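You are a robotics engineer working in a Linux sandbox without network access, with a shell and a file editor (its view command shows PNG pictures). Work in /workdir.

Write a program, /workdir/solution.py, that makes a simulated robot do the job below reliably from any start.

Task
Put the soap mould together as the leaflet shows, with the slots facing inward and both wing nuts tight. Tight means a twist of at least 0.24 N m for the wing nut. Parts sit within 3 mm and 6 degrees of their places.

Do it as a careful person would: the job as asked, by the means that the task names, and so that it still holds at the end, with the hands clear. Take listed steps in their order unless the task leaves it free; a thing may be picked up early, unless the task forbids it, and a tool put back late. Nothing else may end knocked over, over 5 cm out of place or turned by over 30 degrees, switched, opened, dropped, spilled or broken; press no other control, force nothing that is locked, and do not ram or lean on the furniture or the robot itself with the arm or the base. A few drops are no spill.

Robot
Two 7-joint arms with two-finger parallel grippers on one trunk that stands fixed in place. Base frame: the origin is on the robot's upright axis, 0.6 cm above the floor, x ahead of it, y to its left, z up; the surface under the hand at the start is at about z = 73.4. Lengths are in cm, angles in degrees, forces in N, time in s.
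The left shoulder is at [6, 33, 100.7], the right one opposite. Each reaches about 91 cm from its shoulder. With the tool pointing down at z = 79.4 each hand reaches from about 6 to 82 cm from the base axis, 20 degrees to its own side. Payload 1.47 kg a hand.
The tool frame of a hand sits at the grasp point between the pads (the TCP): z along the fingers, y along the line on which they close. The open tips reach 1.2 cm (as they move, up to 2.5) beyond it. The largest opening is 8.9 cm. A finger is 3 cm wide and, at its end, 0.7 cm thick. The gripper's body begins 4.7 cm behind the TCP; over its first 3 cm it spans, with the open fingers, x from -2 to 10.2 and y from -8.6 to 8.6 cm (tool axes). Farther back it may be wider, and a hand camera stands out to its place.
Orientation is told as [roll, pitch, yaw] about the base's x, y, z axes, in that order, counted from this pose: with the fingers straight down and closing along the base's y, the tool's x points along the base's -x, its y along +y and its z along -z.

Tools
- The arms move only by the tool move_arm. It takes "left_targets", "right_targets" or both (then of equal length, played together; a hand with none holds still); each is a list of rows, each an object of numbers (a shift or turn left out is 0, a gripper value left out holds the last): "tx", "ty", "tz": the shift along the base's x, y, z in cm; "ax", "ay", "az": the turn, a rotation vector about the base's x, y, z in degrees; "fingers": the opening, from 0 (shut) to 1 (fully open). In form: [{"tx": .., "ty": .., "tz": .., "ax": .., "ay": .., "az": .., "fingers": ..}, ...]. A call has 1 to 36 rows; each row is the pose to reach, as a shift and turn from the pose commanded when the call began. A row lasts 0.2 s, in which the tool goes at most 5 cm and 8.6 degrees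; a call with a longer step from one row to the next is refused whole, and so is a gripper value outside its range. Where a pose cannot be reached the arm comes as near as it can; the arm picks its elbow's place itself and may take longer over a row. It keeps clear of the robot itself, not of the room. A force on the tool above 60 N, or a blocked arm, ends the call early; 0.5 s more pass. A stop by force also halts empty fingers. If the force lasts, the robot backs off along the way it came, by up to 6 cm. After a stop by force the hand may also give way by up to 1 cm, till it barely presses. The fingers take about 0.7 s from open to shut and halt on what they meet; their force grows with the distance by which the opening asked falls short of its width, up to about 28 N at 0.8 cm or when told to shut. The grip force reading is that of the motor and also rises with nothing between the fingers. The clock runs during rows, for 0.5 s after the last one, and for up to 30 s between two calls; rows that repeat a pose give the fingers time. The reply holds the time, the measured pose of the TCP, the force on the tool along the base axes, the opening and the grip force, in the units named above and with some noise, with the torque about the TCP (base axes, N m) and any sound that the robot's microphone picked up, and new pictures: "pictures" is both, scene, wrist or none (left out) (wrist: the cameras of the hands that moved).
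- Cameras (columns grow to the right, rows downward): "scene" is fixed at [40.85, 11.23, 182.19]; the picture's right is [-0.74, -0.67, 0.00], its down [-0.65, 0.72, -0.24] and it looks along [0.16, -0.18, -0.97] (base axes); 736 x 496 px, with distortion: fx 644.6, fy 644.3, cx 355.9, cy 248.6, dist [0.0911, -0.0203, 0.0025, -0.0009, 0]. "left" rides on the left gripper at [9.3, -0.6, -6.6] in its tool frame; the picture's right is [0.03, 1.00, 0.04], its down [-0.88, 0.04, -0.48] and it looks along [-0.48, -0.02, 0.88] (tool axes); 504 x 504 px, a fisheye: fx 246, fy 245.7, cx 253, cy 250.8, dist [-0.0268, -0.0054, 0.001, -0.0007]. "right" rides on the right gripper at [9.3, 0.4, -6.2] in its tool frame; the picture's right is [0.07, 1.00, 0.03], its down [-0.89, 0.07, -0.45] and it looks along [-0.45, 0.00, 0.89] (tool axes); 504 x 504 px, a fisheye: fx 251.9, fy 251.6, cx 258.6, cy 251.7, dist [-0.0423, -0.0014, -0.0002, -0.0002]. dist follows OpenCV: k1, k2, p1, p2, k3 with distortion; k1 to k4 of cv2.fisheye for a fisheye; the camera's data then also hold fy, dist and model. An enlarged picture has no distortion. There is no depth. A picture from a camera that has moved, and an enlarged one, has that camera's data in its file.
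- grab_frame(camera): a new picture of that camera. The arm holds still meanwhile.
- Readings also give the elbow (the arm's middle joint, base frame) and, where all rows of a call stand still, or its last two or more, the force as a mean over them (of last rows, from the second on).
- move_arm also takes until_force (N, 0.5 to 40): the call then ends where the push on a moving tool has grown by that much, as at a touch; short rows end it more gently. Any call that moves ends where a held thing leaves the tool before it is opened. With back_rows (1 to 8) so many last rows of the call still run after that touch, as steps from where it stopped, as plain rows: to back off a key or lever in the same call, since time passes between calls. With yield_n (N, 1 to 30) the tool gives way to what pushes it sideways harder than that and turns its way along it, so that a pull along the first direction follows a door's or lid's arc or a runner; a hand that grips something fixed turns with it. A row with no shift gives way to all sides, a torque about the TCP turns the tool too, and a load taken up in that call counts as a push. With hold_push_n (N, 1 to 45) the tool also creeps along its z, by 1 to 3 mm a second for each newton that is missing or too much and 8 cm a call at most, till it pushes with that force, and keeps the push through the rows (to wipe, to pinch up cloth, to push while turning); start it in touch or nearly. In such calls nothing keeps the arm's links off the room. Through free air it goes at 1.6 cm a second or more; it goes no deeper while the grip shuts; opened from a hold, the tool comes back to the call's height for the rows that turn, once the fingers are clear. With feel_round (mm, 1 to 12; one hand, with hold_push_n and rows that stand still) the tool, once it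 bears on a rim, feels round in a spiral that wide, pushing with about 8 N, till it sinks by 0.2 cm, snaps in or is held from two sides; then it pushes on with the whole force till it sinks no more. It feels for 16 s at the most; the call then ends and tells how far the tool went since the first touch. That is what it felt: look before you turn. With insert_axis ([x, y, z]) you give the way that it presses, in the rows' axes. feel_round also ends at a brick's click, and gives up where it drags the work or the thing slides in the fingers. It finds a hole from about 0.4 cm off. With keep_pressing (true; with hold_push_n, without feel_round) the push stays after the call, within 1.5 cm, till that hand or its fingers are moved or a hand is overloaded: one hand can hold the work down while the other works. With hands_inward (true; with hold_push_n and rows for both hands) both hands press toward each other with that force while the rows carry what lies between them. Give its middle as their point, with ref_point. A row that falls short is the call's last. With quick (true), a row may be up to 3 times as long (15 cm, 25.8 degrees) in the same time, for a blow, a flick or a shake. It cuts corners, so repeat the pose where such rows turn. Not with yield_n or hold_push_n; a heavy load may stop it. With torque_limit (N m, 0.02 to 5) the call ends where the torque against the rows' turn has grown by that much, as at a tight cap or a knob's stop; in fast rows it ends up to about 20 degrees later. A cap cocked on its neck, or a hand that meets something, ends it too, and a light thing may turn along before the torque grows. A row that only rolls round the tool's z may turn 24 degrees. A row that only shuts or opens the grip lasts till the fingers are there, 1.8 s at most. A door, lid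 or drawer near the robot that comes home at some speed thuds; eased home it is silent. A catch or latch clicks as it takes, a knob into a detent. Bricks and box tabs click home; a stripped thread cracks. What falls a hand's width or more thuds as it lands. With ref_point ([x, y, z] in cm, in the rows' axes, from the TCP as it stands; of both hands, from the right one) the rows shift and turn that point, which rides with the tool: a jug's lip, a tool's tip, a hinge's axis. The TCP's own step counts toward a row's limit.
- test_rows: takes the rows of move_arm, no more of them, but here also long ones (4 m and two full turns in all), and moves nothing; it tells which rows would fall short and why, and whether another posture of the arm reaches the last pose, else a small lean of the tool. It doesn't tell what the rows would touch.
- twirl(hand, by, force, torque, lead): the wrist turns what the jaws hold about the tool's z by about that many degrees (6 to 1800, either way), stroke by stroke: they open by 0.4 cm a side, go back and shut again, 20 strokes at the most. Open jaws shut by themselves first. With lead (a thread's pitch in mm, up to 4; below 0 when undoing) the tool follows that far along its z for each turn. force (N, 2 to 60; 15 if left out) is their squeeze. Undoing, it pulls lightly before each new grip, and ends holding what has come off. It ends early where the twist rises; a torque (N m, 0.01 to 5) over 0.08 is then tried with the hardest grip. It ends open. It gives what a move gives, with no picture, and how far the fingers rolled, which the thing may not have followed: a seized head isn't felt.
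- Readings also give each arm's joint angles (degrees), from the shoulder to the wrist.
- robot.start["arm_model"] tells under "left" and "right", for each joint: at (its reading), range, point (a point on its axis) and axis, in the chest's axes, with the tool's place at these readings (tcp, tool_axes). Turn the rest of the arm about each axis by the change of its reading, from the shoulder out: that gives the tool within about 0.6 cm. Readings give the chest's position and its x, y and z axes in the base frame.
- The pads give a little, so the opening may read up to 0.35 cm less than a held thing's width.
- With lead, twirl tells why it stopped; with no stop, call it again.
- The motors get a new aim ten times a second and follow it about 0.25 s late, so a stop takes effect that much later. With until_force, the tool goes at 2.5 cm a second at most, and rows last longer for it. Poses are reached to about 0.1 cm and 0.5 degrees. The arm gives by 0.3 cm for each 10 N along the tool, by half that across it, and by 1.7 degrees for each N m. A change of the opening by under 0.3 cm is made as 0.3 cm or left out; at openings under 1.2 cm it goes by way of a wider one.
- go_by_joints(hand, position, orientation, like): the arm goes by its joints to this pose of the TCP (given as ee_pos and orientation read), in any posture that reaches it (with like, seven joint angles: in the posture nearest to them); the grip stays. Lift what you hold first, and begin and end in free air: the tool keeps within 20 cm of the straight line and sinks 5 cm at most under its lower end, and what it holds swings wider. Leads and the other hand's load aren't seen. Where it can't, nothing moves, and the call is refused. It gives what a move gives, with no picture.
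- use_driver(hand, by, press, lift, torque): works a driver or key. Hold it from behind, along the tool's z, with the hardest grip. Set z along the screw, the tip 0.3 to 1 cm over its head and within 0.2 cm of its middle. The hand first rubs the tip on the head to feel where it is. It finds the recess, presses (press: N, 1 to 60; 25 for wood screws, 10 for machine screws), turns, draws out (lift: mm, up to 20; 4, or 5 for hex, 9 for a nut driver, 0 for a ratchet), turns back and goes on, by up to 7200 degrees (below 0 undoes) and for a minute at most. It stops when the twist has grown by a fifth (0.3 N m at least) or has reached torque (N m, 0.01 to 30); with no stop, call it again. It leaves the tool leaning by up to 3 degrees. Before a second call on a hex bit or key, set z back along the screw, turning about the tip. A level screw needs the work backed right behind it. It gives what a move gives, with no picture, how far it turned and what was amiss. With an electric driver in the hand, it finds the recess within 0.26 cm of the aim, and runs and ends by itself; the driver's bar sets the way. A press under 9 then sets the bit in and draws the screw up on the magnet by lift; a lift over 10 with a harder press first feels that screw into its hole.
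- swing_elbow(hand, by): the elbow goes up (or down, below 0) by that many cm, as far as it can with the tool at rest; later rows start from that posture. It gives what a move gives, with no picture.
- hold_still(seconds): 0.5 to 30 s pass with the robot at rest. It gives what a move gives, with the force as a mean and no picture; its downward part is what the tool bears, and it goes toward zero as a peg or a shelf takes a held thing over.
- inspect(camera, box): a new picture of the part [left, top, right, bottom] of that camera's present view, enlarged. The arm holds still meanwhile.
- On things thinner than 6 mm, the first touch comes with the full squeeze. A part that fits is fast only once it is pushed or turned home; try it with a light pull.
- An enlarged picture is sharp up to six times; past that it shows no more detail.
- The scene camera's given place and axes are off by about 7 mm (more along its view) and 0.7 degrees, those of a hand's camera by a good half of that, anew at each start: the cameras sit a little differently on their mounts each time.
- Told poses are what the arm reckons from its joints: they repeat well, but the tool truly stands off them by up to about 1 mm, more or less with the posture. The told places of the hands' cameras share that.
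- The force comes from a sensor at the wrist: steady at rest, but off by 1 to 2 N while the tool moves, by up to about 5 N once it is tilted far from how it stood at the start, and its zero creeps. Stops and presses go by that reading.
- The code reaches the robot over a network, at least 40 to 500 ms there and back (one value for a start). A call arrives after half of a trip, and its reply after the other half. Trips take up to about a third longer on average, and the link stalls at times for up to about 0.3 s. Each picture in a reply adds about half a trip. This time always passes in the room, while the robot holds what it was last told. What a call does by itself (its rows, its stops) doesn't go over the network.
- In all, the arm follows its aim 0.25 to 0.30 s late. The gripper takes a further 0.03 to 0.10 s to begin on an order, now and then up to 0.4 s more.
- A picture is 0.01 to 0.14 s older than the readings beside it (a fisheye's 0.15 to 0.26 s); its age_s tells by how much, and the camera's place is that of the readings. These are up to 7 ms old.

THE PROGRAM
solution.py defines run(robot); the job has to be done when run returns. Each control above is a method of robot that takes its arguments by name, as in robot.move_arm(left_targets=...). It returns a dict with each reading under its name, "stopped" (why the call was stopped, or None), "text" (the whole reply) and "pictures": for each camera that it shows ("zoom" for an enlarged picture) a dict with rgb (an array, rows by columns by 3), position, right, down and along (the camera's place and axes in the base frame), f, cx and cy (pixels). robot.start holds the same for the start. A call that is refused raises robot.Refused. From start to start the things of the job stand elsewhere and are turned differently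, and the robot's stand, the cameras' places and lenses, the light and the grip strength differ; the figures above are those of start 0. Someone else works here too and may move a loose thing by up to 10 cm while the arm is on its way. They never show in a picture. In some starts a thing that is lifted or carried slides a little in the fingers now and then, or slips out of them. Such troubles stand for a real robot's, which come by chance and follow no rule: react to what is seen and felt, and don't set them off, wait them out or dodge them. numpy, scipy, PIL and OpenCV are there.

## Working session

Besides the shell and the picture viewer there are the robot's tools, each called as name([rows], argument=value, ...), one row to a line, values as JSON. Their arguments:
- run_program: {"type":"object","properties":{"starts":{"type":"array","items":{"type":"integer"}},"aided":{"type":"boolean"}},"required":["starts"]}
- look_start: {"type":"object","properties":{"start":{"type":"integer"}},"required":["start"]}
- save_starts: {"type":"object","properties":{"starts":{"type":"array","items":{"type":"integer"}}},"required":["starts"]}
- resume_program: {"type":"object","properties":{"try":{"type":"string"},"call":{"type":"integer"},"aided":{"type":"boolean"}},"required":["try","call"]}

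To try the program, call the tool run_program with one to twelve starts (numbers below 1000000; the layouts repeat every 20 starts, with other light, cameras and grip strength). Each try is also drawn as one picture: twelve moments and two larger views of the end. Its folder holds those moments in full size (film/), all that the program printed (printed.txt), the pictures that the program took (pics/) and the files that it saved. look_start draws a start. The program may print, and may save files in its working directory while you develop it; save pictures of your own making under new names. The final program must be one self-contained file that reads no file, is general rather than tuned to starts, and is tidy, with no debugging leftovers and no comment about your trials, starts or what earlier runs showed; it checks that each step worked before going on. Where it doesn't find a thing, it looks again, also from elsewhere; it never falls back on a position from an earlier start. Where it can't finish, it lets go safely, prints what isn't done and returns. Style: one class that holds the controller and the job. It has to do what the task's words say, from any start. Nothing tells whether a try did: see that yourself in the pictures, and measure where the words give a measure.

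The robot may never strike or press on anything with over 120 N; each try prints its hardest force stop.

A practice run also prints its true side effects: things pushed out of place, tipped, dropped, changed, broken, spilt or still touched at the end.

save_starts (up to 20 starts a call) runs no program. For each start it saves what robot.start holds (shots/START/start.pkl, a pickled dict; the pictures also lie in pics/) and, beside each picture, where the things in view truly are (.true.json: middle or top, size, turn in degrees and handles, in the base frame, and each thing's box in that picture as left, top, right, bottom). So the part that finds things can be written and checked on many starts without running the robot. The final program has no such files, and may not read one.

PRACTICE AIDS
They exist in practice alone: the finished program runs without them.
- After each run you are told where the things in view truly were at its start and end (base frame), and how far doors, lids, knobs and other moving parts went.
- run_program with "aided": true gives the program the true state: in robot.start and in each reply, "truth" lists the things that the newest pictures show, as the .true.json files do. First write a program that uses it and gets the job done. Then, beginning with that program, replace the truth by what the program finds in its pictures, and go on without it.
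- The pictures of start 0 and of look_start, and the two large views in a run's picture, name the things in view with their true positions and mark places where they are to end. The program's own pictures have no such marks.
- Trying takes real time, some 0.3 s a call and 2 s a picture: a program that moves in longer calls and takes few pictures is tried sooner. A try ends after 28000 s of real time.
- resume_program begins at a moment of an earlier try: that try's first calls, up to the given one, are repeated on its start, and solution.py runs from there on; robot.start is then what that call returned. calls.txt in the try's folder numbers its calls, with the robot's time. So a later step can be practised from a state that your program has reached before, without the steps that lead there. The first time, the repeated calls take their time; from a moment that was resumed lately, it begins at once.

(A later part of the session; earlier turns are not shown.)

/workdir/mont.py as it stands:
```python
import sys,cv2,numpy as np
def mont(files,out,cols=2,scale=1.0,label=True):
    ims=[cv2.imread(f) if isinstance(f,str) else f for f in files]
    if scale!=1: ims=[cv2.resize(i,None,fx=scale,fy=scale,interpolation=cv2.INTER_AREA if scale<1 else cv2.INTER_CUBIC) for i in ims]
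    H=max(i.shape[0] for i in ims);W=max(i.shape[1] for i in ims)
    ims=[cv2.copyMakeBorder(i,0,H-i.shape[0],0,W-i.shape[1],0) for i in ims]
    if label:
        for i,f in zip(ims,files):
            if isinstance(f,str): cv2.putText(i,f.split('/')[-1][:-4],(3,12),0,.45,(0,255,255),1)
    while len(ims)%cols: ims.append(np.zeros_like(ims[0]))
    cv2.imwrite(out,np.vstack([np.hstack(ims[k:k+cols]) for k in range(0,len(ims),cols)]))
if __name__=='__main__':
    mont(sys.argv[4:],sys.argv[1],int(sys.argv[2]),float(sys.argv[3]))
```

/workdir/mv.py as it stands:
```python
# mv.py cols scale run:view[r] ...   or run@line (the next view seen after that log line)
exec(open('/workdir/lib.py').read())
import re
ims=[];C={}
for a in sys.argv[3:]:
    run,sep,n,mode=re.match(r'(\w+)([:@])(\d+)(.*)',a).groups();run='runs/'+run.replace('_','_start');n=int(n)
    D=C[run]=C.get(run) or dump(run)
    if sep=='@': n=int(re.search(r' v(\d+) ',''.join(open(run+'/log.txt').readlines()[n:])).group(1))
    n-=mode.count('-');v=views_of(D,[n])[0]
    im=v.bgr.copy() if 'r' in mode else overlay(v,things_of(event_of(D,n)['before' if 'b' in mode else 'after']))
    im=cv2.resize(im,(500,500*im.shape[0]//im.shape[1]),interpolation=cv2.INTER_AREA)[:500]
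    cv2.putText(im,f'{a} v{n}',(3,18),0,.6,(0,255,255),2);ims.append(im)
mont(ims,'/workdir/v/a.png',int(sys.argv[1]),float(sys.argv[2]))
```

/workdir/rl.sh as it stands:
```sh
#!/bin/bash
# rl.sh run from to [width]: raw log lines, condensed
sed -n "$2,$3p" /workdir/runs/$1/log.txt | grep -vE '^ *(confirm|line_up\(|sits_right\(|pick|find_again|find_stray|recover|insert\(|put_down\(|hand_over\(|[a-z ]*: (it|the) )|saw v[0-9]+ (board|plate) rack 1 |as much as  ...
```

run_program(starts=[33,34,35,39,22,25,29,21,53,54,24,27], aided=true)

```text
start 33: the program ran to its end; ended at 1205 s after 645 calls; force stops 0; side effects: none; picture: runs/025_start33/film.png
truly, at the start (base frame, cm): mould base middle [46.6, 9.0, 78.3], turned -100.0 degrees; slotted board middle [63.9, 10.4, 77.2], turned -92.0 degrees; end board middle [67.8, 46.7, 76.5], turned 73.0 degrees; wooden yoke middle [85.0, -8.6, 74.6], turned 55.0 degrees; slotted board middle [69.4, 10.1, 77.2], turned -92.0 degrees; end board middle [63.1, 31.5, 76.5], turned 73.0 degrees; wooden yoke middle [54.6, -31.0, 74.6], turned -76.0 degrees; white divider middle [66.6, 42.9, 77.4], turned 73.0 degrees; white divider middle [65.5, 39.1, 77.4], turned 73.0 degrees; white divider middle [64.3, 35.3, 77.4], turned 73.0 degrees; wing nut middle [51.8, -19.8, 74.2], turned 116.0 degrees; wing nut middle [76.9, -4.9, 74.2], turned -43.0 degrees; board rack middle [66.7, 10.3, 74.6], turned -92.0 degrees; divider rack middle [65.5, 39.1, 74.6], turned -107.0 degrees
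truly, at the end (base frame, cm): mould base middle [46.5, 9.0, 78.3], turned -100.0 degrees; slotted board middle [43.3, 9.5, 77.7], turned -100.0 degrees; end board middle [48.6, 20.7, 78.1], turned 80.0 degrees; wooden yoke middle [49.0, 22.7, 80.6], turned 81.0 degrees; slotted board middle [49.9, 8.4, 77.7], turned 80.0 degrees; end board middle [44.5, -2.8, 78.1], turned 80.0 degrees; wooden yoke middle [44.2, -4.7, 80.6], turned -100.0 degrees; white divider middle [47.6, 14.6, 79.0], turned 81.0 degrees; white divider middle [45.6, 3.2, 79.0], turned 80.0 degrees; white divider middle [46.6, 8.9, 79.0], turned 80.0 degrees; wing nut middle [44.1, -4.8, 82.9], turned -164.0 degrees; wing nut middle [48.9, 22.7, 82.9], turned 126.0 degrees; divider rack middle [65.5, 39.1, 74.6], turned -107.0 degrees
The mould is put together and both wing nuts are tight.

start 34: the program ran to its end; ended at 1572 s after 769 calls; force stops 0; side effects: none; picture: runs/025_start34/film.png
truly, at the start (base frame, cm): mould base middle [56.4, 3.1, 78.6], turned -111.0 degrees; slotted board middle [71.3, 5.5, 77.4], turned -83.0 degrees; end board middle [66.2, 42.6, 76.8], turned 64.0 degrees; wooden yoke middle [73.8, -40.7, 74.9], turned -139.0 degrees; slotted board middle [76.8, 6.2, 77.4], turned -83.0 degrees; end board middle [59.3, 28.4, 76.8], turned 64.0 degrees; wooden yoke middle [51.9, -30.4, 74.9], turned 59.0 degrees; white divider middle [64.5, 39.0, 77.7], turned 64.0 degrees; white divider middle [62.8, 35.5, 77.7], turned 64.0 degrees; white divider middle [61.1, 32.0, 77.7], turned 64.0 degrees; wing nut middle [85.6, -23.2, 74.5], turned -15.0 degrees; wing nut middle [73.8, -21.3, 74.5], turned 178.0 degrees; divider rack middle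 [62.8, 35.5, 74.9], turned -116.0 degrees; board rack middle [74.0, 5.8, 74.9], turned -83.0 degrees
truly, at the end (base frame, cm): mould base middle [56.4, 3.1, 78.6], turned -112.0 degrees; slotted board middle [53.4, 4.3, 77.9], turned -112.0 degrees; end board middle [52.0, -7.8, 78.4], turned 68.0 degrees; wooden yoke middle [61.7, 15.7, 80.8], turned -109.0 degrees; slotted board middle [59.5, 1.8, 77.9], turned 68.0 degrees; end board middle [61.0, 13.9, 78.4], turned 68.0 degrees; wooden yoke middle [51.2, -9.7, 80.8], turned 70.0 degrees; white divider middle [58.7, 8.3, 79.3], turned 68.0 degrees; white divider middle [54.3, -2.2, 79.3], turned 68.0 degrees; white divider middle [56.5, 3.1, 79.3], turned 68.0 degrees; wing nut middle [61.7, 15.8, 83.1], turned -48.0 degrees; wing nut middle [51.2, -9.6, 83.1], turned 21.0 degrees; divider rack middle [62.8, 35.5, 74.9], turned -116.0 degrees
wing nut: the fingers missed it
wing nut: it slipped out of the fingers
The mould is put together and both wing nuts are tight.

start 35: the program ran to its end; ended at 1143 s after 636 calls; force stops 0; side effects: none; picture: runs/025_start35/film.png
truly, at the start (base frame, cm): mould base middle [57.6, -7.6, 78.3], turned -103.0 degrees; slotted board middle [70.8, -6.5, 77.1], turned -92.0 degrees; end board middle [53.3, 33.0, 76.5], turned 87.0 degrees; wooden yoke middle [69.4, -28.6, 74.6], turned -166.0 degrees; slotted board middle [76.3, -6.7, 77.1], turned -92.0 degrees; end board middle [52.3, 17.3, 76.5], turned 87.0 degrees; wooden yoke middle [85.2, -31.3, 74.6], turned -31.0 degrees; white divider middle [53.0, 29.1, 77.4], turned 87.0 degrees; white divider middle [52.8, 25.2, 77.4], turned 87.0 degrees; white divider middle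 [52.6, 21.2, 77.4], turned 87.0 degrees; wing nut middle [59.0, -29.4, 74.2], turned 65.0 degrees; wing nut middle [39.7, -34.2, 74.2], turned -167.0 degrees; divider rack middle [52.8, 25.2, 74.6], turned -93.0 degrees
truly, at the end (base frame, cm): mould base middle [57.6, -7.5, 78.3], turned -103.0 degrees; slotted board middle [54.4, -6.8, 77.6], turned -103.0 degrees; end board middle [55.0, -19.0, 78.1], turned -103.0 degrees; wooden yoke middle [54.6, -20.9, 80.5], turned -103.0 degrees; slotted board middle [60.8, -8.3, 77.6], turned 77.0 degrees; end board middle [60.3, 3.9, 78.1], turned 77.0 degrees; wooden yoke middle [60.7, 5.8, 80.5], turned -103.0 degrees; white divider middle [56.3, -13.1, 79.0], turned 77.0 degrees; white divider middle [57.7, -7.5, 79.0], turned 77.0 degrees; white divider middle [58.9, -2.0, 79.0], turned 77.0 degrees; wing nut middle [60.7, 5.8, 82.8], turned 31.0 degrees; wing nut middle [54.6, -20.9, 82.8], turned 96.0 degrees; divider rack middle [52.8, 25.2, 74.6], turned -94.0 degrees
The mould is put together and both wing nuts are tight.

start 39: the program ran to its end; ended at 1332 s after 611 calls; force stops 0; side effects: none; picture: runs/025_start39/film.png
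truly, at the start (base frame, cm): mould base middle [58.4, 6.4, 79.1], turned -86.0 degrees; slotted board middle [70.8, 10.8, 77.9], turned -93.0 degrees; end board middle [68.0, 46.5, 77.3], turned 56.0 degrees; wooden yoke middle [61.8, -18.3, 75.4], turned 86.0 degrees; slotted board middle [76.2, 10.5, 77.9], turned -93.0 degrees; end board middle [59.3, 33.6, 77.3], turned 56.0 degrees; wooden yoke middle [69.4, -25.3, 75.4], turned 58.0 degrees; white divider middle [65.9, 43.3, 78.2], turned 56.0 degrees; white divider middle [63.7, 40.0, 78.2], turned 56.0 degrees; white divider middle [61.5, 36.8, 78.2], turned 56.0 degrees; wing nut middle [78.0, -11.9, 75.0], turned -25.0 degrees; wing nut middle [41.6, -30.4, 75.0], turned 27.0 degrees; board rack middle [73.5, 10.6, 75.4], turned -93.0 degrees; divider rack middle [63.7, 40.0, 75.4], turned -124.0 degrees
truly, at the end (base frame, cm): mould base middle [58.5, 6.4, 79.1], turned -87.0 degrees; slotted board middle [55.2, 6.1, 78.4], turned -87.0 degrees; end board middle [59.2, -5.3, 78.9], turned 93.0 degrees; wooden yoke middle [59.4, -7.3, 81.3], turned 94.0 degrees; slotted board middle [61.8, 6.5, 78.4], turned 93.0 degrees; end board middle [57.9, 18.0, 78.9], turned 93.0 degrees; wooden yoke middle [57.7, 20.0, 81.3], turned 94.0 degrees; white divider middle [58.8, 0.7, 79.7], turned 93.0 degrees; white divider middle [58.2, 12.0, 79.7], turned 93.0 degrees; white divider middle [58.6, 6.4, 79.7], turned 93.0 degrees; wing nut middle [57.7, 20.0, 83.5], turned 162.0 degrees; wing nut middle [59.3, -7.3, 83.5], turned -169.0 degrees; divider rack middle [63.6, 40.0, 75.4], turned -124.0 degrees
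The mould is put together and both wing nuts are tight.

start 22: the program ran to its end; ended at 1436 s after 665 calls; force stops 0; side effects: none; picture: runs/025_start22/film.png
truly, at the start (base frame, cm): mould base middle [45.1, 21.8, 78.9], turned 88.0 degrees; slotted board middle [61.2, 9.0, 77.8], turned -83.0 degrees; end board middle [60.2, 51.9, 77.2], turned 105.0 degrees; wooden yoke middle [70.8, -10.3, 75.4], turned 163.0 degrees; slotted board middle [66.4, 9.6, 77.8], turned -83.0 degrees; end board middle [64.0, 37.4, 77.2], turned 105.0 degrees; wooden yoke middle [53.2, -9.8, 75.4], turned 53.0 degrees; white divider middle [61.1, 48.3, 78.1], turned 105.0 degrees; white divider middle [62.1, 44.6, 78.1], turned -76.0 degrees; white divider middle [63.1, 41.0, 78.1], turned 105.0 degrees; wing nut middle [43.7, 0.1, 75.0], turned -63.0 degrees; wing nut middle [45.3, -17.1, 75.0], turned -166.0 degrees; board rack middle [63.8, 9.3, 75.4], turned -83.0 degrees
truly, at the end (base frame, cm): mould base middle [45.0, 21.8, 78.9], turned 88.0 degrees; slotted board middle [41.9, 21.9, 78.3], turned -92.0 degrees; end board middle [44.7, 10.6, 78.7], turned 88.0 degrees; wooden yoke middle [45.5, 34.9, 81.1], turned 89.0 degrees; slotted board middle [48.2, 21.7, 78.3], turned 88.0 degrees; end board middle [45.3, 33.0, 78.7], turned 88.0 degrees; wooden yoke middle [44.7, 8.7, 81.1], turned 88.0 degrees; white divider middle [45.0, 21.8, 79.6], turned 88.0 degrees; white divider middle [44.9, 16.3, 79.6], turned -92.0 degrees; white divider middle [45.3, 27.2, 79.6], turned 88.0 degrees; wing nut middle [44.6, 8.6, 83.2], turned -8.0 degrees; wing nut middle [45.5, 34.9, 83.2], turned -62.0 degrees; divider rack middle [62.1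, 44.6, 75.4], turned -75.0 degrees
The mould is put together and both wing nuts are tight.

start 25: the program ran to its end; ended at 1542 s after 790 calls; force stops 0; side effects: none; picture: runs/025_start25/film.png
truly, at the start (base frame, cm): mould base middle [46.7, 5.4, 78.7], turned -70.0 degrees; slotted board middle [64.3, 10.6, 77.5], turned -83.0 degrees; end board middle [50.8, 43.5, 76.9], turned 90.0 degrees; wooden yoke middle [46.4, -24.1, 75.0], turned -90.0 degrees; slotted board middle [69.7, 11.3, 77.5], turned -83.0 degrees; end board middle [50.7, 27.6, 76.9], turned 90.0 degrees; wooden yoke middle [64.6, -19.9, 75.0], turned 172.0 degrees; white divider middle [50.8, 39.5, 77.8], turned 90.0 degrees; white divider middle [50.8, 35.6, 77.8], turned 90.0 degrees; white divider middle [50.8, 31.6, 77.8], turned 90.0 degrees; wing nut middle [44.4, -31.3, 74.6], turned 44.0 degrees; wing nut middle [61.6, -9.4, 74.6], turned 25.0 degrees; divider rack middle [50.8, 35.6, 75.0], turned -90.0 degrees
truly, at the end (base frame, cm): mould base middle [46.7, 5.3, 78.7], turned -70.0 degrees; slotted board middle [43.6, 4.1, 78.0], turned -70.0 degrees; end board middle [42.5, 16.4, 78.5], turned 110.0 degrees; wooden yoke middle [51.5, -7.6, 80.9], turned -70.0 degrees; slotted board middle [49.8, 6.5, 78.0], turned 110.0 degrees; end board middle [50.8, -5.7, 78.5], turned 110.0 degrees; wooden yoke middle [41.9, 18.3, 80.9], turned 110.0 degrees; white divider middle [44.7, 10.7, 79.4], turned 111.0 degrees; white divider middle [48.7, -0.1, 79.4], turned 111.0 degrees; white divider middle [46.7, 5.3, 79.4], turned 111.0 degrees; wing nut middle [51.5, -7.7, 83.2], turned -139.0 degrees; wing nut middle [41.9, 18.3, 83.2],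 turned -3.0 degrees; divider rack middle [50.8, 35.5, 75.0], turned -90.0 degrees
wing nut: it slipped out of the fingers
wing nut: it slipped out of the fingers
The mould is put together and both wing nuts are tight.

start 29: the program ran to its end; ended at 1377 s after 727 calls; force stops 0; side effects: none; picture: runs/025_start29/film.png
truly, at the start (base frame, cm): mould base middle [41.1, 7.5, 78.7], turned -84.0 degrees; slotted board middle [54.2, -0.1, 77.5], turned -87.0 degrees; end board middle [56.9, 40.4, 76.9], turned 89.0 degrees; wooden yoke middle [35.9, -16.0, 75.0], turned -68.0 degrees; slotted board middle [59.7, 1.1, 77.5], turned -88.0 degrees; end board middle [56.6, 24.5, 76.9], turned 89.0 degrees; wooden yoke middle [58.8, -33.1, 75.0], turned 168.0 degrees; white divider middle [56.8, 36.4, 77.8], turned 89.0 degrees; white divider middle [56.8, 32.4, 77.8], turned 89.0 degrees; white divider middle [56.7, 28.4, 77.8], turned 89.0 degrees; wing nut middle [46.6, -25.4, 74.6], turned 62.0 degrees; wing nut middle [52.9, -23.8, 74.6], turned -4.0 degrees; board rack middle [57.0, 0.0, 75.0], turned -87.0 degrees; divider rack middle [56.8, 32.4, 75.0], turned -91.0 degrees
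truly, at the end (base frame, cm): mould base middle [41.1, 7.5, 78.7], turned -84.0 degrees; slotted board middle [37.8, 7.1, 78.0], turned -83.0 degrees; end board middle [39.7, 19.2, 78.5], turned 97.0 degrees; wooden yoke middle [39.5, 21.3, 80.9], turned 97.0 degrees; slotted board middle [44.4, 7.9, 78.0], turned 96.0 degrees; end board middle [42.4, -4.4, 78.5], turned 97.0 degrees; wooden yoke middle [42.7, -6.3, 80.9], turned 97.0 degrees; white divider middle [40.5, 13.2, 79.4], turned 97.0 degrees; white divider middle [41.7, 1.7, 79.4], turned 97.0 degrees; white divider middle [41.1, 7.5, 79.4], turned 97.0 degrees; wing nut middle [42.7, -6.4, 83.2], turned -57.0 degrees; wing nut middle [39.5, 21.3, 83.2], turned -12.0 degrees; divider rack middle [56.8, 32.4, 75.0], turned -91.0 degrees
yoke: the fingers missed it
yoke: it slipped out of the fingers
The mould is put together and both wing nuts are tight.

start 21: the program ran to its end; ended at 1703 s after 908 calls; force stops 0; side effects: none; picture: runs/025_start21/film.png
truly, at the start (base frame, cm): mould base middle [51.7, -4.6, 79.0], turned 103.0 degrees; slotted board middle [64.0, -3.0, 77.8], turned -89.0 degrees; end board middle [64.0, 31.7, 77.2], turned 131.0 degrees; wooden yoke middle [59.0, -37.5, 75.3], turned -25.0 degrees; slotted board middle [69.6, -2.9, 77.8], turned -89.0 degrees; end board middle [74.3, 19.7, 77.2], turned 131.0 degrees; wooden yoke middle [67.5, -46.9, 75.3], turned -77.0 degrees; white divider middle [66.6, 28.7, 78.1], turned 131.0 degrees; white divider middle [69.2, 25.7, 78.1], turned 131.0 degrees; white divider middle [71.7, 22.7, 78.1], turned 131.0 degrees; wing nut middle [39.7, -22.6, 74.9], turned -18.0 degrees; wing nut middle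 [45.6, -33.2, 74.9], turned -28.0 degrees; board rack middle [66.8, -2.9, 75.3], turned -89.0 degrees; divider rack middle [69.2, 25.7, 75.3], turned -49.0 degrees
truly, at the end (base frame, cm): mould base middle [51.5, -4.8, 79.0], turned 103.0 degrees; slotted board middle [48.2, -5.6, 78.3], turned -77.0 degrees; end board middle [48.9, 6.7, 78.8], turned 103.0 degrees; wooden yoke middle [54.5, -18.3, 81.2], turned -77.0 degrees; slotted board middle [54.7, -4.1, 78.3], turned 103.0 degrees; end board middle [54.1, -16.4, 78.8], turned 102.0 degrees; wooden yoke middle [48.5, 8.7, 81.2], turned -78.0 degrees; white divider middle [51.5, -4.8, 79.6], turned 103.0 degrees; white divider middle [50.3, 0.8, 79.6], turned 103.0 degrees; white divider middle [52.8, -10.5, 79.6], turned 103.0 degrees; wing nut middle [54.5, -18.3, 83.5], turned -14.0 degrees; wing nut middle [48.4, 8.7, 83.5], turned 3.0 degrees
board: it does not go into its seat
board: it does not go into its seat
board: it does not go into its seat
divider: it does not sit right
The mould is put together and both wing nuts are tight.

start 53: the program ran to its end; ended at 1278 s after 650 calls; force stops 0; side effects: none; picture: runs/025_start53/film.png
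truly, at the start (base frame, cm): mould base middle [46.6, 9.0, 78.3], turned -100.0 degrees; slotted board middle [63.9, 10.4, 77.2], turned -92.0 degrees; end board middle [67.8, 46.8, 76.5], turned 73.0 degrees; wooden yoke middle [85.0, -8.6, 74.6], turned 55.0 degrees; slotted board middle [69.4, 10.2, 77.2], turned -92.0 degrees; end board middle [63.1, 31.5, 76.5], turned 73.0 degrees; wooden yoke middle [54.6, -31.0, 74.6], turned -76.0 degrees; white divider middle [66.6, 42.9, 77.4], turned 73.0 degrees; white divider middle [65.5, 39.1, 77.4], turned 73.0 degrees; white divider middle [64.3, 35.3, 77.4], turned 73.0 degrees; wing nut middle [51.8, -19.8, 74.2], turned 116.0 degrees; wing nut middle [76.9, -4.9, 74.2], turned -43.0 degrees
truly, at the end (base frame, cm): mould base middle [46.8, 9.0, 78.3], turned -101.0 degrees; slotted board middle [43.6, 9.6, 77.7], turned -101.0 degrees; end board middle [49.0, 20.8, 78.1], turned 80.0 degrees; wooden yoke middle [49.4, 22.7, 80.6], turned 79.0 degrees; slotted board middle [50.1, 8.4, 77.7], turned 79.0 degrees; end board middle [44.6, -2.7, 78.1], turned 80.0 degrees; wooden yoke middle [44.3, -4.6, 80.6], turned -100.0 degrees; white divider middle [47.9, 14.7, 79.0], turned 80.0 degrees; white divider middle [45.8, 3.3, 79.0], turned 80.0 degrees; white divider middle [46.8, 9.0, 79.0], turned 80.0 degrees; wing nut middle [44.2, -4.7, 82.9], turned -165.0 degrees; wing nut middle [49.4, 22.7, 82.9], turned 134.0 degrees; divider rack middle [65.5, 39.1, 74.6], turned -107.0 degrees
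The mould is put together and both wing nuts are tight.

start 54: the program ran to its end; ended at 1519 s after 672 calls; force stops 0; side effects: none; picture: runs/025_start54/film.png
truly, at the start (base frame, cm): mould base middle [56.4, 3.1, 78.6], turned -111.0 degrees; slotted board middle [71.3, 5.5, 77.4], turned -83.0 degrees; end board middle [66.2, 42.6, 76.8], turned 64.0 degrees; wooden yoke middle [73.8, -40.7, 74.9], turned -139.0 degrees; slotted board middle [76.8, 6.2, 77.4], turned -83.0 degrees; end board middle [59.3, 28.4, 76.8], turned 64.0 degrees; wooden yoke middle [51.9, -30.4, 74.9], turned 59.0 degrees; white divider middle [64.5, 39.0, 77.7], turned 64.0 degrees; white divider middle [62.8, 35.5, 77.7], turned 64.0 degrees; white divider middle [61.1, 32.0, 77.7], turned 64.0 degrees; wing nut middle [85.6, -23.2, 74.5], turned -15.0 degrees; wing nut middle [73.8, -21.3, 74.5], turned 178.0 degrees
truly, at the end (base frame, cm): mould base middle [56.4, 3.1, 78.6], turned -111.0 degrees; slotted board middle [53.3, 4.3, 77.9], turned -111.0 degrees; end board middle [52.2, -7.8, 78.4], turned 69.0 degrees; wooden yoke middle [61.4, 15.9, 80.8], turned -111.0 degrees; slotted board middle [59.5, 1.9, 77.9], turned 69.0 degrees; end board middle [60.6, 14.1, 78.4], turned 69.0 degrees; wooden yoke middle [51.5, -9.7, 80.8], turned 69.0 degrees; white divider middle [58.5, 8.5, 79.3], turned 69.0 degrees; white divider middle [54.4, -2.2, 79.3], turned 69.0 degrees; white divider middle [56.4, 3.1, 79.3], turned 69.0 degrees; wing nut middle [52.1, -28.0, 74.8], turned 29.0 degrees; wing nut middle [51.4, -9.7, 83.7], turned 10.0 degrees; divider rack middle [62.8, 35.4, 74.9], turned -116.0 degrees
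Stopped: a wing nut could not be fitted
Not done: 1 x wing nut to fit, 2 x wing nut to tighten

start 24: the program ran to its end; ended at 1380 s after 681 calls; force stops 0; side effects: none; picture: runs/025_start24/film.png
truly, at the start (base frame, cm): mould base middle [43.9, -3.3, 79.4], turned -100.0 degrees; slotted board middle [53.9, -4.8, 78.3], turned -95.0 degrees; end board middle [57.1, 35.4, 77.6], turned 75.0 degrees; wooden yoke middle [47.4, -28.7, 75.8], turned 99.0 degrees; slotted board middle [59.4, -5.3, 78.3], turned -95.0 degrees; end board middle [53.0, 20.3, 77.6], turned 75.0 degrees; wooden yoke middle [29.4, -20.2, 75.8], turned 100.0 degrees; white divider middle [56.1, 31.6, 78.5], turned -106.0 degrees; white divider middle [55.0, 27.9, 78.5], turned 75.0 degrees; white divider middle [54.0, 24.1, 78.5], turned 75.0 degrees; wing nut middle [28.1, -34.6, 75.4], turned 70.0 degrees; wing nut middle [61.5, -31.7, 75.4], turned 171.0 degrees; board rack middle [56.6, -5.1, 75.8], turned -95.0 degrees; divider rack middle [55.0, 27.9, 75.8], turned -105.0 degrees
truly, at the end (base frame, cm): mould base middle [43.9, -3.2, 79.4], turned -100.0 degrees; slotted board middle [40.7, -2.7, 78.8], turned -100.0 degrees; end board middle [45.9, 8.3, 79.2], turned 80.0 degrees; wooden yoke middle [46.3, 10.4, 81.6], turned 81.0 degrees; slotted board middle [47.2, -3.8, 78.8], turned 80.0 degrees; end board middle [42.1, -14.8, 79.2], turned 80.0 degrees; wooden yoke middle [41.8, -16.7, 81.6], turned 81.0 degrees; white divider middle [45.0, 2.3, 80.1], turned -100.0 degrees; white divider middle [43.1, -8.9, 80.1], turned 80.0 degrees; white divider middle [44.0, -3.2, 80.1], turned 81.0 degrees; wing nut middle [41.7, -16.7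, 83.9], turned 47.0 degrees; wing nut middle [46.2, 10.4, 83.9], turned -135.0 degrees; divider rack middle [55.0, 27.9, 75.8], turned -105.0 degrees
divider: it slipped out of the fingers
wing nut: it slipped out of the fingers
The mould is put together and both wing nuts are tight.

start 27: the program ran to its end; ended at 1127 s after 617 calls; force stops 0; side effects: none; picture: runs/025_start27/film.png
truly, at the start (base frame, cm): mould base middle [40.7, -9.5, 78.8], turned -92.0 degrees; slotted board middle [55.3, 0.7, 77.7], turned -85.0 degrees; end board middle [43.2, 28.3, 77.0], turned 88.0 degrees; wooden yoke middle [46.3, -53.8, 75.2], turned 77.0 degrees; slotted board middle [60.7, 1.1, 77.7], turned -85.0 degrees; end board middle [42.7, 12.8, 77.0], turned 88.0 degrees; wooden yoke middle [62.1, -33.5, 75.2], turned 6.0 degrees; white divider middle [43.1, 24.4, 77.9], turned 88.0 degrees; white divider middle [42.9, 20.5, 77.9], turned 88.0 degrees; white divider middle [42.8, 16.7, 77.9], turned 88.0 degrees; wing nut middle [29.8, -33.2, 74.8], turned -163.0 degrees; wing nut middle [58.4, -49.2, 74.8], turned -7.0 degrees; board rack middle [58.0, 0.9, 75.2], turned -85.0 degrees; leaflet middle [77.1, -5.2, 87.7], turned -86.0 degrees; divider rack middle [42.9, 20.5, 75.2], turned -92.0 degrees
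truly, at the end (base frame, cm): mould base middle [40.9, -9.6, 78.8], turned -93.0 degrees; slotted board middle [37.7, -9.4, 78.2], turned -93.0 degrees; end board middle [40.4, -21.2, 78.6], turned 87.0 degrees; wooden yoke middle [40.3, -23.1, 81.0], turned 87.0 degrees; slotted board middle [44.2, -9.8, 78.2], turned 87.0 degrees; end board middle [41.5, 1.9, 78.6], turned 87.0 degrees; wooden yoke middle [41.6, 3.9, 81.0], turned 88.0 degrees; white divider middle [41.2, -4.1, 79.5], turned 87.0 degrees; white divider middle [40.6, -15.2, 79.5], turned 87.0 degrees; white divider middle [40.9, -9.6, 79.5], turned 87.0 degrees; wing nut middle [41.6, 3.9, 83.2], turned 175.0 degrees; wing nut middle [40.2, -23.1, 83.2], turned -39.0 degrees; divider rack middle [42.9, 20.5, 75.2], turned -91.0 degrees
The mould is put together and both wing nuts are tight.
```

```bash
cd /workdir && mkdir -p old/src_025 && cp src/* old/src_025/ && python3 sm.py 025 | cut -c1-400; ./rl.sh 025_start21 40 100 170
```

```text
025_start21 cal.75 B v37bo.38f.25 v41bo.40e0.9f.23 v45bo.39e0.7f.20 v49bo.40e0.6f.24 v53bo.39e1.0f.24 <88:it does not go into its seat> fsT B v70bo.42f.17 v74bo.48e0.4f.24 v78bo.47e0.4f.24 v86bo.47e0.4f.25 <166:it does not go into its seat> fsT v98bo.42e0.6f.25 v102bo.41e0.7f.26 v106bo.44e0.5f.27 v110bo.40e0.6f.26 <224:it does not go into its seat> fsT E E D D D v172?.40 sits_right=Fa v175?.44 sit
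025_start22 cal.68 B B E E D D D Y Y W put_ W put_ T0.37 T0.44
025_start24 cal.76 B B E E D <132> fsT v84ba.39 D v93ba.38 D v102ba.37 Y Y W put_ W put_ <283> fsT T0.48 T0.43
025_start25 cal.70 B B E v59en.43 E v68en.43 D D D Y Y W put_ W put_ <251> fsT put_ <279> fsT put_ pick=Fa put_ put_ T0.03 T0.03 T0.00 T0.44 T0.39
025_start27 cal.71 B B E E D D D Y Y v109yo.40 W put_ W put_ put_ T0.26 T0.30
025_start29 cal.71 B B E E D D D Y <194:the fingers missed it> fsT <208> fsT Y hand v135yo.51e1.8 W put_ W put_ T0.28 T0.40
025_start33 cal.72 B B E E D D D Y Y fetch fsT W put_ W put_ T0.39 T0.41
025_start34 cal.73 B B E E D D D Y Y W <219:the fingers missed it> fsT put_ <235> fsT put_ pick=Fa put_ !291:the right tool went since the first touch: [-.01, .09, .0] W fetch fsT put_ T0.02 T0.37 T0.36
025_start35 cal.81 B v37bo.42f.29 B E E D D D Y Y W put_ W put_ T0.46 T0.42
025_start39 cal.72 B B E E D D D Y Y v113yo.41 W put_ W put_ T0.40 T0.42
025_start53 cal.77 B B E E D D D Y Y fetch fsT v121yo.38 W put_ !262:the right tool went since the first touch: [.01, .09, -.01] W put_ T0.38 T0.52
025_start54 cal.78 B B E E D D D Y Y W put_ W fetch fsT put_ put_ put_ put_ put_ put_ put_ put_ put_ put_ put_ put_ put_
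choose -> [board<[64. -3.03 74.96][-.4 . -89.]> plan(right w0 pt[. . 4.7] at<[64.04 -3.03 80.89][-.4 . -89.]> to<[48.48 -5.42 81.46][.1 -. -76.8]> seat 1 cost .13)] 
saw v37 board rack 3 .49/3 moved [.14 -.06 .26] [. -. -.] TRUE [-.04 -.04 -.29]
saw v37 board 1 .38/14 flip .25 moved [.09 .02 .04] [.3 -.2 -.] TRUE [-.07 -.03 -.35]
set_fingers -> 1.2 
saw v40 base 1 .70/1 moved [-.01 -.04 -.01] [-. -.1 -.] TRUE [-.04 .07 .02]
saw v41 board 1 .40/24 flip .23 moved [.09 -.09 .58] [.5 -2.8 -.4] TRUE [.09 -.03 -.92]
play short <[48.69 -5.57 80.63][-.5 2.9 -76.5]> at <[48.67 -5.49 81.64][-.4 2.8 -76.6]> [-.5 .3 1.2] [8. 20.7 24.8 119.5 -8.7 41.4 -65.5]
lower -> .812 entry .79 short -.20 F [-.5 .3 1.2] off [.12 -.01] [-.06 -.09 .1]
play short <[48.69 -5.57 80.63][-.5 2.9 -76.5]> at <[48.73 -5.59 81.6][-.4 3. -76.6]> [-.1 -.6 .8] [7.7 20.7 24.9 119.6 -8.4 41.2 -65.9]
lower -> .772 entry .79 short -.20 F [-.1 -.6 .8] off [.01 .02] [-.06 .11 .1]
saw v44 base 1 .70/1 moved [-.14 -.1 .] [-.3 -.3 .5] TRUE [-.06 .12 .01]
saw v45 board 1 .39/24 flip .20 moved [.18 .04 -.22] [-.1 -2. .3] TRUE [.05 . -.67]
play short <[48.77 -5.78 80.84][-.1 5.2 -76.3]> at <[48.74 -5.7 81.59][. 4.7 -76.5]> [.1 .1 1.1] [6.4 20.3 25.6 120.7 -6.4 39.7 -68.1]
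lower -> .547 entry .79 short -.20 F [.1 .1 1.1] off [.13 -.01] [-.16 -.48 .24]
play short <[48.77 -5.78 80.84][-.1 5.2 -76.3]> at <[48.8 -5.83 81.58][. 5.4 -76.2]> [-.1 -.4 .8] [5.6 20.3 26. 120.9 -5.6 39.4 -69.4]
lower -> .537 entry .79 short -.20 F [-.1 -.4 .8] off [-.01 .02] [-.13 .22 -.06]
play short <[48.77 -5.78 80.84][-.1 5.2 -76.3]> at <[48.8 -5.83 81.56][. 5.4 -76.2]> [-.3 -.3 .9] [5.6 20.3 26. 120.9 -5.6 39.3 -69.5]
lower -> .517 entry .79 short -.20 F [-.3 -.3 .9] off [-.01 .02] [-.13 .22 -.06]
saw v48 base 1 .73/1 moved [-.06 -.02 .04] [-.1 . .1] TRUE [-.08 .08 -.02]
saw v49 board 1 .40/24 flip .24 moved [.17 .01 -.06] [-.3 -2.2 -.1] TRUE [-.03 .02 -.55]
play short <[48.77 -5.89 80.94][. 7.1 -76.]> at <[48.77 -5.89 81.84][-.1 6.8 -76.1]> [.2 -.9 -.4] [4.4 19.8 26.8 121.4 -3.5 39. -71.5]
lower -> .701 entry .79 short -.20 F [.2 -.9 -.4] off [.08 .] [.11 -.25 .06]
play short <[48.77 -5.89 80.94][. 7.1 -76.]> at <[48.78 -5.86 81.54][-.2 7.1 -76.1]> [.1 -.4 1.1] [4.3 20.3 26.8 121.4 -3.4 38.7 -71.8]
lower -> .401 entry .79 short -.20 F [.1 -.4 1.1] off [.07 .02] [.21 .05 .06]
play short <[48.77 -5.89 80.94][. 7.1 -76.]> at <[48.77 -5.87 81.54][-.2 7.1 -76.1]> [. -.7 1.2] [4.2 20.3 26.8 121.4 -3.3 38.7 -71.9]
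lower -> .401 entry .79 short -.20 F [. -.7 1.2] off [.06 .01] [.21 .05 .06]
saw v52 base 1 .67/1 moved [.03 .04 .01] [-.3 -.1 .2] TRUE [-.02 .07 .]
saw v53 board 1 .39/24 flip .24 moved [.24 -.05 .45] [.3 -3.4 -.1] TRUE [.06 .13 -1.]
play short <[48.8 -5.94 80.44][-.1 10.5 -75.8]> at <[48.84 -5.94 81.89][-. 10.4 -75.7]> [.2 -.6 1.4] [1.5 19.8 28.6 122.2 1.2 37.7 -76.8]
lower -> 1.25 entry .79 short -.20 F [.2 -.6 1.4] off [.21 .04] [-.08 -.14 -.11]
MISHAP it does not go into its seat
play short <[54. 22.01 78.33][-. 10.6 -75.7]> at <[54.05 22.03 80.22][. 10.6 -75.6]> [.4 -.3 1.4] [43.3 62.5 6.6 50. 3.5 62.1 -59.8]
set_fingers -> 3.72 
saw v59 base 1 .73/1 moved [. -.11 -.05] [.2 .2 .3] TRUE [-.03 .02 .06]
saw v59 plate rack 6 .73/1 moved [-.02 .09 -.07] [-.1 .1 .2] TRUE [.02 .02 .04]
saw v59 board 1 .67/32 flip .38 moved [-.02 .06 -.97] [-. -.1 .3] TRUE [-.02 .05 -.04]
choose -> [board<[53.94 22.36 74.13][.3 . -75.5]> plan(left w0 pt[-. -. 4.7] at<[53.91 22.35 80.06][-.3 . 104.5]> to<[48.73 -5.62 81.42][.2 .3 104.3]> seat 1 cost .00)] 
```

```bash
cd /workdir && python3 mv.py 3 0.9 025_21:37 025_21:41 025_21:41r 025_21:40 025_21:74 025_21:74r; grep -h "nudge\|tighten\|run_down" runs/025_start27/log.txt runs/025_start29/log.txt | sed -E 's/ +/ /g' | cut -c1-90; ./rl.sh 025_start54 255 290 190
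```

```text
 run_down(left, wing nut<[41.53 3.9 82.72][ 0.2 -0. 28.1]>) t=918 call=498 cpu=103
 tighten(left, wing nut<[41.53 3.9 82.28][ 0.2 -0. 28.1]>) t=992 call=539 cpu=103
 nudge 12 j7 -69 twist 0.110 other 0.010 [-0.4 0.7 0.2] [ 1. 0.6 -1.1]
 nudge 12 j7 -57 twist 0.150 other 0.010 [0.1 0.9 0.1] [ 0.6 0.5 -1.1]
 nudge 10 j7 -47 twist 0.220 other -0.000 [-0.1 0.3 0. ] [ 0.5 0.5 -1. ]
 nudge 3 j7 -44 twist 0.200 other -0.000 [-0.1 0.2 0.2] [ 0.6 0.6 -1.1]
 nudge 5 j7 -39 twist 0.239 other -0.000 [ 0.2 0.8 -0.1] [ 0.4 0.8 -1. ]
 nudge 3 j7 -36 twist 0.260 other -0.000 [ 0.3 0.6 -0.2] [ 0.1 0.5 -0.9]
 nudge -2 j7 -37 twist -0.130 other -0.000 [-0.1 0.8 -0.1] [ 0.4 0.7 -1.1]
 tighten -> True 
 run_down(right, wing nut<[ 40.26 -23.11 82.66][ 0.3 0.1 178.6]>) t=1017 call=556 cpu=103
 tighten(right, wing nut<[ 40.26 -23.11 82.26][ 0.3 0.1 178.6]>) t=1091 call=596 cpu=104
 nudge 12 j7 15 twist 0.080 other 0.010 [ 0.9 0.4 -1.4] [-0.2 0.6 -0.1]
 nudge 12 j7 26 twist 0.120 other 0.010 [ 1.2 0.1 -1.3] [-0.2 0.8 -0.3]
 nudge 12 j7 38 twist 0.180 other 0.010 [ 0.9 0.4 -1.5] [-0.2 0.6 -0.2]
 nudge 11 j7 49 twist 0.250 other -0.000 [ 0.9 0.1 -1. ] [ 0.3 0.6 -0.1]
 nudge 4 j7 52 twist 0.300 other -0.010 [ 0.6 0.3 -1.3] [ 0.1 0.9 -0.1]
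 nudge -2 j7 52 twist -0.070 other -0.000 [ 0.8 0.9 -1.3] [0.1 0.8 0. ]
 tighten -> True 
 run_down(left, wing nut<[39.54 21.31 82.65][ -0.1 0.2 -142.3]>) t=1138 call=592 cpu=142
 tighten(left, wing nut<[39.54 21.31 82.23][ -0.1 0.2 -142.3]>) t=1224 call=641 cpu=142
 nudge 12 j7 -33 twist 0.090 other -0.000 [0.1 0.3 0.2] [ 0.5 -0.2 -0.4]
 nudge 12 j7 -22 twist 0.170 other -0.010 [-0.1 0.2 0.1] [ 0.6 -0.1 -0.3]
 nudge 10 j7 -12 twist 0.200 other -0.010 [0.3 0.3 0.2] [ 0.5 0. -0.5]
 nudge 7 j7 -5 twist 0.250 other -0.010 [0.5 0. 0.3] [ 0.4 -0.2 -0.3]
 nudge 3 j7 -2 twist 0.280 other -0.010 [0.2 0.3 0.3] [ 0.3 0. -0.4]
 nudge -2 j7 -3 twist -0.080 other -0.000 [0.1 0.4 0.2] [ 0.6 0. -0.4]
 tighten -> True 
 run_down(right, wing nut<[42.7 -6.34 82.74][ -0. 0.3 -171.7]>) t=1246 call=657 cpu=142
 tighten(right, wing nut<[42.7 -6.34 82.23][ -0. 0.3 -171.7]>) t=1335 call=706 cpu=143
 nudge 12 j7 -122 twist 0.150 other 0.020 [ 0.7 -0.1 -0.7] [-0.2 0.1 0.6]
 nudge 12 j7 -110 twist 0.209 other 0.010 [ 0.2 -0.3 0. ] [ 0.7 -0.1 0.4]
 nudge 12 j7 -98 twist 0.270 other 0.000 [ 0.3 0.2 -0.6] [0.5 0.2 0.4]
 nudge 11 j7 -87 twist 0.370 other 0.000 [ 0.7 -0.1 -0.5] [0.6 0.2 0.3]
 nudge 3 j7 -84 twist 0.400 other -0.010 [ 0.4 0. -0.3] [0.7 0.3 0.3]
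 nudge -2 j7 -85 twist -0.000 other -0.010 [ 0.7 0.3 -0.7] [0.3 0.4 0.7]
 tighten -> True 
saw v135 wing nut 1 .76/10 moved [.12 -.03 .66] [.2 -32.4 -.2] TRUE [.07 .09 .08]
choose -> [wing nut<[52.59 -26.86 74.42][90. -. 13.]> plan(right w0 pt[. . 1.7] at<[53.08 -28.97 76.72][-. -40. 103.]> to<[51.02 -26.3 76.34][-. 40. 120.]> seat None cost 3.39)] 
saw v137 wing nut 1 .60/1 moved [.03 .03 -.13] [.1 -.8 -.1] TRUE [.09 -.04 .03]
set_fingers -> 3.72 
play short <[50.99 -26.24 76.12][-. 39.9 120.]> at <[51.06 -26.27 76.56][.1 40. 119.9]> [-1.6 1.6 -.5] [-7.4 24.4 31.1 131.1 -75.7 54.1 143.]
lower -> .243 entry .00 short -.20 F [-1.6 1.6 -.5] off [.2 -.05] [-.16 .07 .08]
set_fingers -> 5.4 
choose -> [wing nut<[52.12 -28.12 73.68][-. -. 29.8]> plan(right w0 pt[. -. 1.7] at<[52.12 -28.12 76.67][. . -60.2]> to<[52. -28. 76.67][. . -60.]> seat None cost .15)] 
saw v139 wing nut 1 .71/1 moved [-.05 .11 .08] [.5 -. .2] TRUE [.07 -.04 -.02]
set_fingers -> 3.72 
play short <[51.98 -27.96 76.5][. -.2 -60.]> at <[52.04 -27.95 76.81][.3 -.1 -60.3]> [-1.2 -.1 .6] [-23.8 21.5 29.3 129.8 -19.5 32.4 -99.4]
lower -> .114 entry .00 short -.20 F [-1.2 -.1 .6] off [-.03 .06] [-.3 .08 .3]
set_fingers -> 5.48 
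choose -> [wing nut<[52.07 -27.98 73.68][. -. 29.7]> plan(right w0 pt[. -. 1.7] at<[52.07 -27.98 76.67][. . -60.3]> to<[52. -28. 76.67][. . -60.]> seat None cost .15)] 
saw v141 wing nut 1 .71/1 moved [.01 .03 .08] [.5 -. .] TRUE [.03 -.04 -.02]
set_fingers -> 3.72 
```

View /workdir/v/a.png

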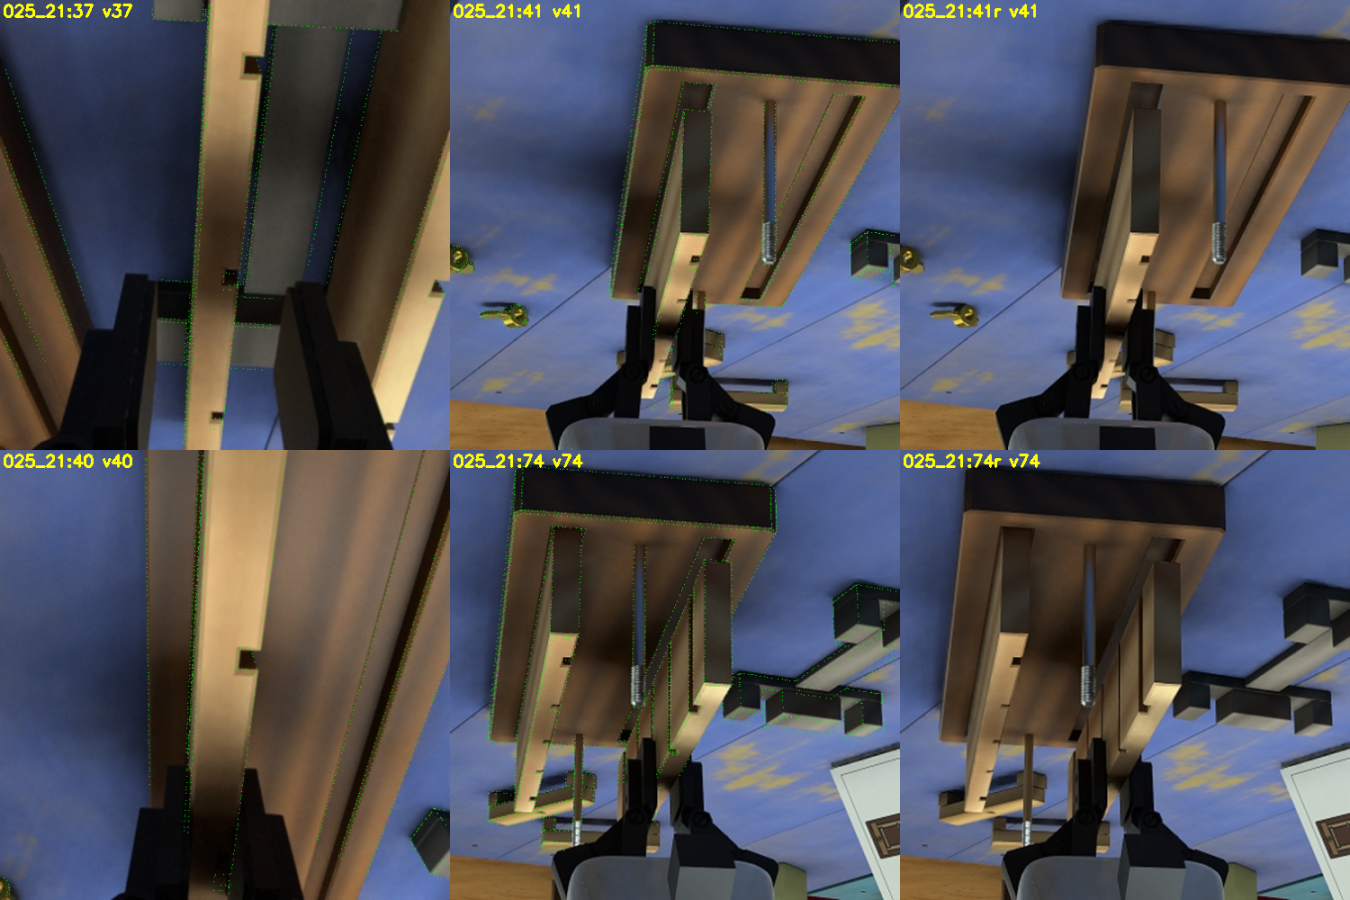

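```bash
cd /workdir && cat mv.py lib.py; grep -h "calibrate ->" runs/025_start21/log.txt runs/024_start1/log.txt | cut -c1-200; python3 mv.py 2 1.5 025_21:37 025_21:40
```

```text
# mv.py cols scale run:view[r] ...   or run@line (the next view seen after that log line)
exec(open('/workdir/lib.py').read())
import re
ims=[];C={}
for a in sys.argv[3:]:
    run,sep,n,mode=re.match(r'(\w+)([:@])(\d+)(.*)',a).groups();run='runs/'+run.replace('_','_start');n=int(n)
    D=C[run]=C.get(run) or dump(run)
    if sep=='@': n=int(re.search(r' v(\d+) ',''.join(open(run+'/log.txt').readlines()[n:])).group(1))
    n-=mode.count('-');v=views_of(D,[n])[0]
    im=v.bgr.copy() if 'r' in mode else overlay(v,things_of(event_of(D,n)['before' if 'b' in mode else 'after']))
    im=cv2.resize(im,(500,500*im.shape[0]//im.shape[1]),interpolation=cv2.INTER_AREA)[:500]
    cv2.putText(im,f'{a} v{n}',(3,18),0,.6,(0,255,255),2);ims.append(im)
mont(ims,'/workdir/v/a.png',int(sys.argv[1]),float(sys.argv[2]))
import pickle,sys,time,json,glob,os
for f in ('a_geom','b_shapes','c_view','d_arm'): exec(compile(open(f'/workdir/src/{f}.py').read(),f'/workdir/src/{f}.py','exec'))
from mont import mont
np.set_printoptions(precision=3,suppress=True,linewidth=170)
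def unpack(L,mounts):
    st={};out=[]
    for d in L:
        if d['sid'] not in st: st[d['sid']]=make_stance(d['told'],Record(mount=mounts[d['hand']],blue=BLUE[d['hand']]),[make_thing(k,f) for k,f in d['blinds']])
        bgr=cv2.imdecode(d['png'],1); v=Record(lens=Record(**d['lens']),stance=st[d['sid']],bgr=bgr,hand=d['hand'])
        v.tones=np.log(cv2.GaussianBlur(bgr[...,::-1].astype(np.float32),(0,0),0.7)+25); out.append(v)
    return out
def overlay(view,things,z=1,sp=5,scenery=None):
    im=cv2.resize(view.bgr.copy(),None,fx=z,fy=z,interpolation=cv2.INTER_CUBIC)
    for b in things:
        p,_=outline(view,b,scenery or things,sp)
        for u in project(view.lens,eye_of(view.stance),outward(b,p)):
            x,y=np.round((u+.5)*z-.5).astype(int); im[y,x]=(0,255,0)
    return im
exec(compile(''.join(open(f).read() for f in sorted(glob.glob('/workdir/src/[e-y]_*.py'))),'cls','exec'))
def truth(s):
    T=[]
    for f in sum([glob.glob(f'/workdir/shots/{s%20+k}/pics/*.true.json') for k in (0,20,40,60,80)],[]):
        for t in json.load(open(f))['things']:
            if not any(t['name']==u['name'] and t['centre']==u['centre'] for u in T): T.append(t)
    return T
def load(run):
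    D=pickle.load(open(run+'/data.pkl','rb'));M=dict(left=np.zeros(6),right=np.zeros(6))
    return [Record(spot=s,views=unpack(L,M)) for s,L in D['survey']],unpack(D['cal'],M),M
def euler(F): return Rotation.from_matrix(F[:3,:3]).as_euler('xyz',degrees=True)
def things_of(snap):
    out=[]
    for k,F,s,seat in snap:
        t=make_thing(k,F,s);t.seat=seat;out.append(t)
    return out
def dump(run):
    run=run if '/' in str(run) else sorted(glob.glob(f'/workdir/runs/{run}*'))[-1]
    D=pickle.load(open(run+'/dump.pkl','rb'))
    if 'blue' in D: BLUE.update(D['blue']);return D
    for k,h in enumerate(('left','right')):
        M=[from_above(v,np.arange(32,72),np.arange(-50,50),73.4) for v in views_of(D,range(8*k,8*k+8,2))]
        BLUE[h]=np.percentile(np.vstack([blueness(t[s]) for t,s in M]),65,axis=0)
    return D
BLUE=dict(left=np.zeros(2),right=np.zeros(2))
def event_of(D,n):
    return min((e for e in D['events'] if e['views'][0]<=n<e['views'][1]),key=lambda e:e['views'][1]-e['views'][0])
def views_of(D,ns,mounts=None):
    mounts=mounts or {k:v.copy() for k,v in D['events'][-1]['mounts'].items()}
    return unpack([D['views'][n] for n in ns],mounts)

def survey_job(run):
    """A job as it stood after calibrate, from a run's dump."""
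    D=dump(run);e=next(e for e in D['events'] if e['name']=='calibrate')
    j=MouldJob.__new__(MouldJob);j.things=things_of(e['after']);j.base=j.things[0];j.table=e['table'];j.scale=j.base.scale
    V=views_of(D,range(e['views'][0]),{k:v.copy() for k,v in e['mounts'].items()})
    spots=[(x,y*s) for s in (1,-1) for x,y in SURVEY_SPOTS]
    j.survey=[Record(spot=s,views=V[2*k:2*k+2]) for k,s in enumerate(spots)]
    j.chart_table();return j,D
   calibrate -> None table 74.15 scale 0.9870 [ 0.44  0.36  0.04  0.01  0.09 -0.2 ] [-0.47  0.1  -0.14  0.07  0.06  0.13] base<[51.71 -4.66 74.15][ -0.1  -0.  103.2]>
   calibrate -> None table 74.28 scale 0.9865 [-0.1   0.5   0.2   0.31  0.19  0.39] [-0.36 -0.11 -0.29  0.16  0.41  0.05] base<[51.7  -4.58 74.28][ -0.   -0.1 103.3]>
```

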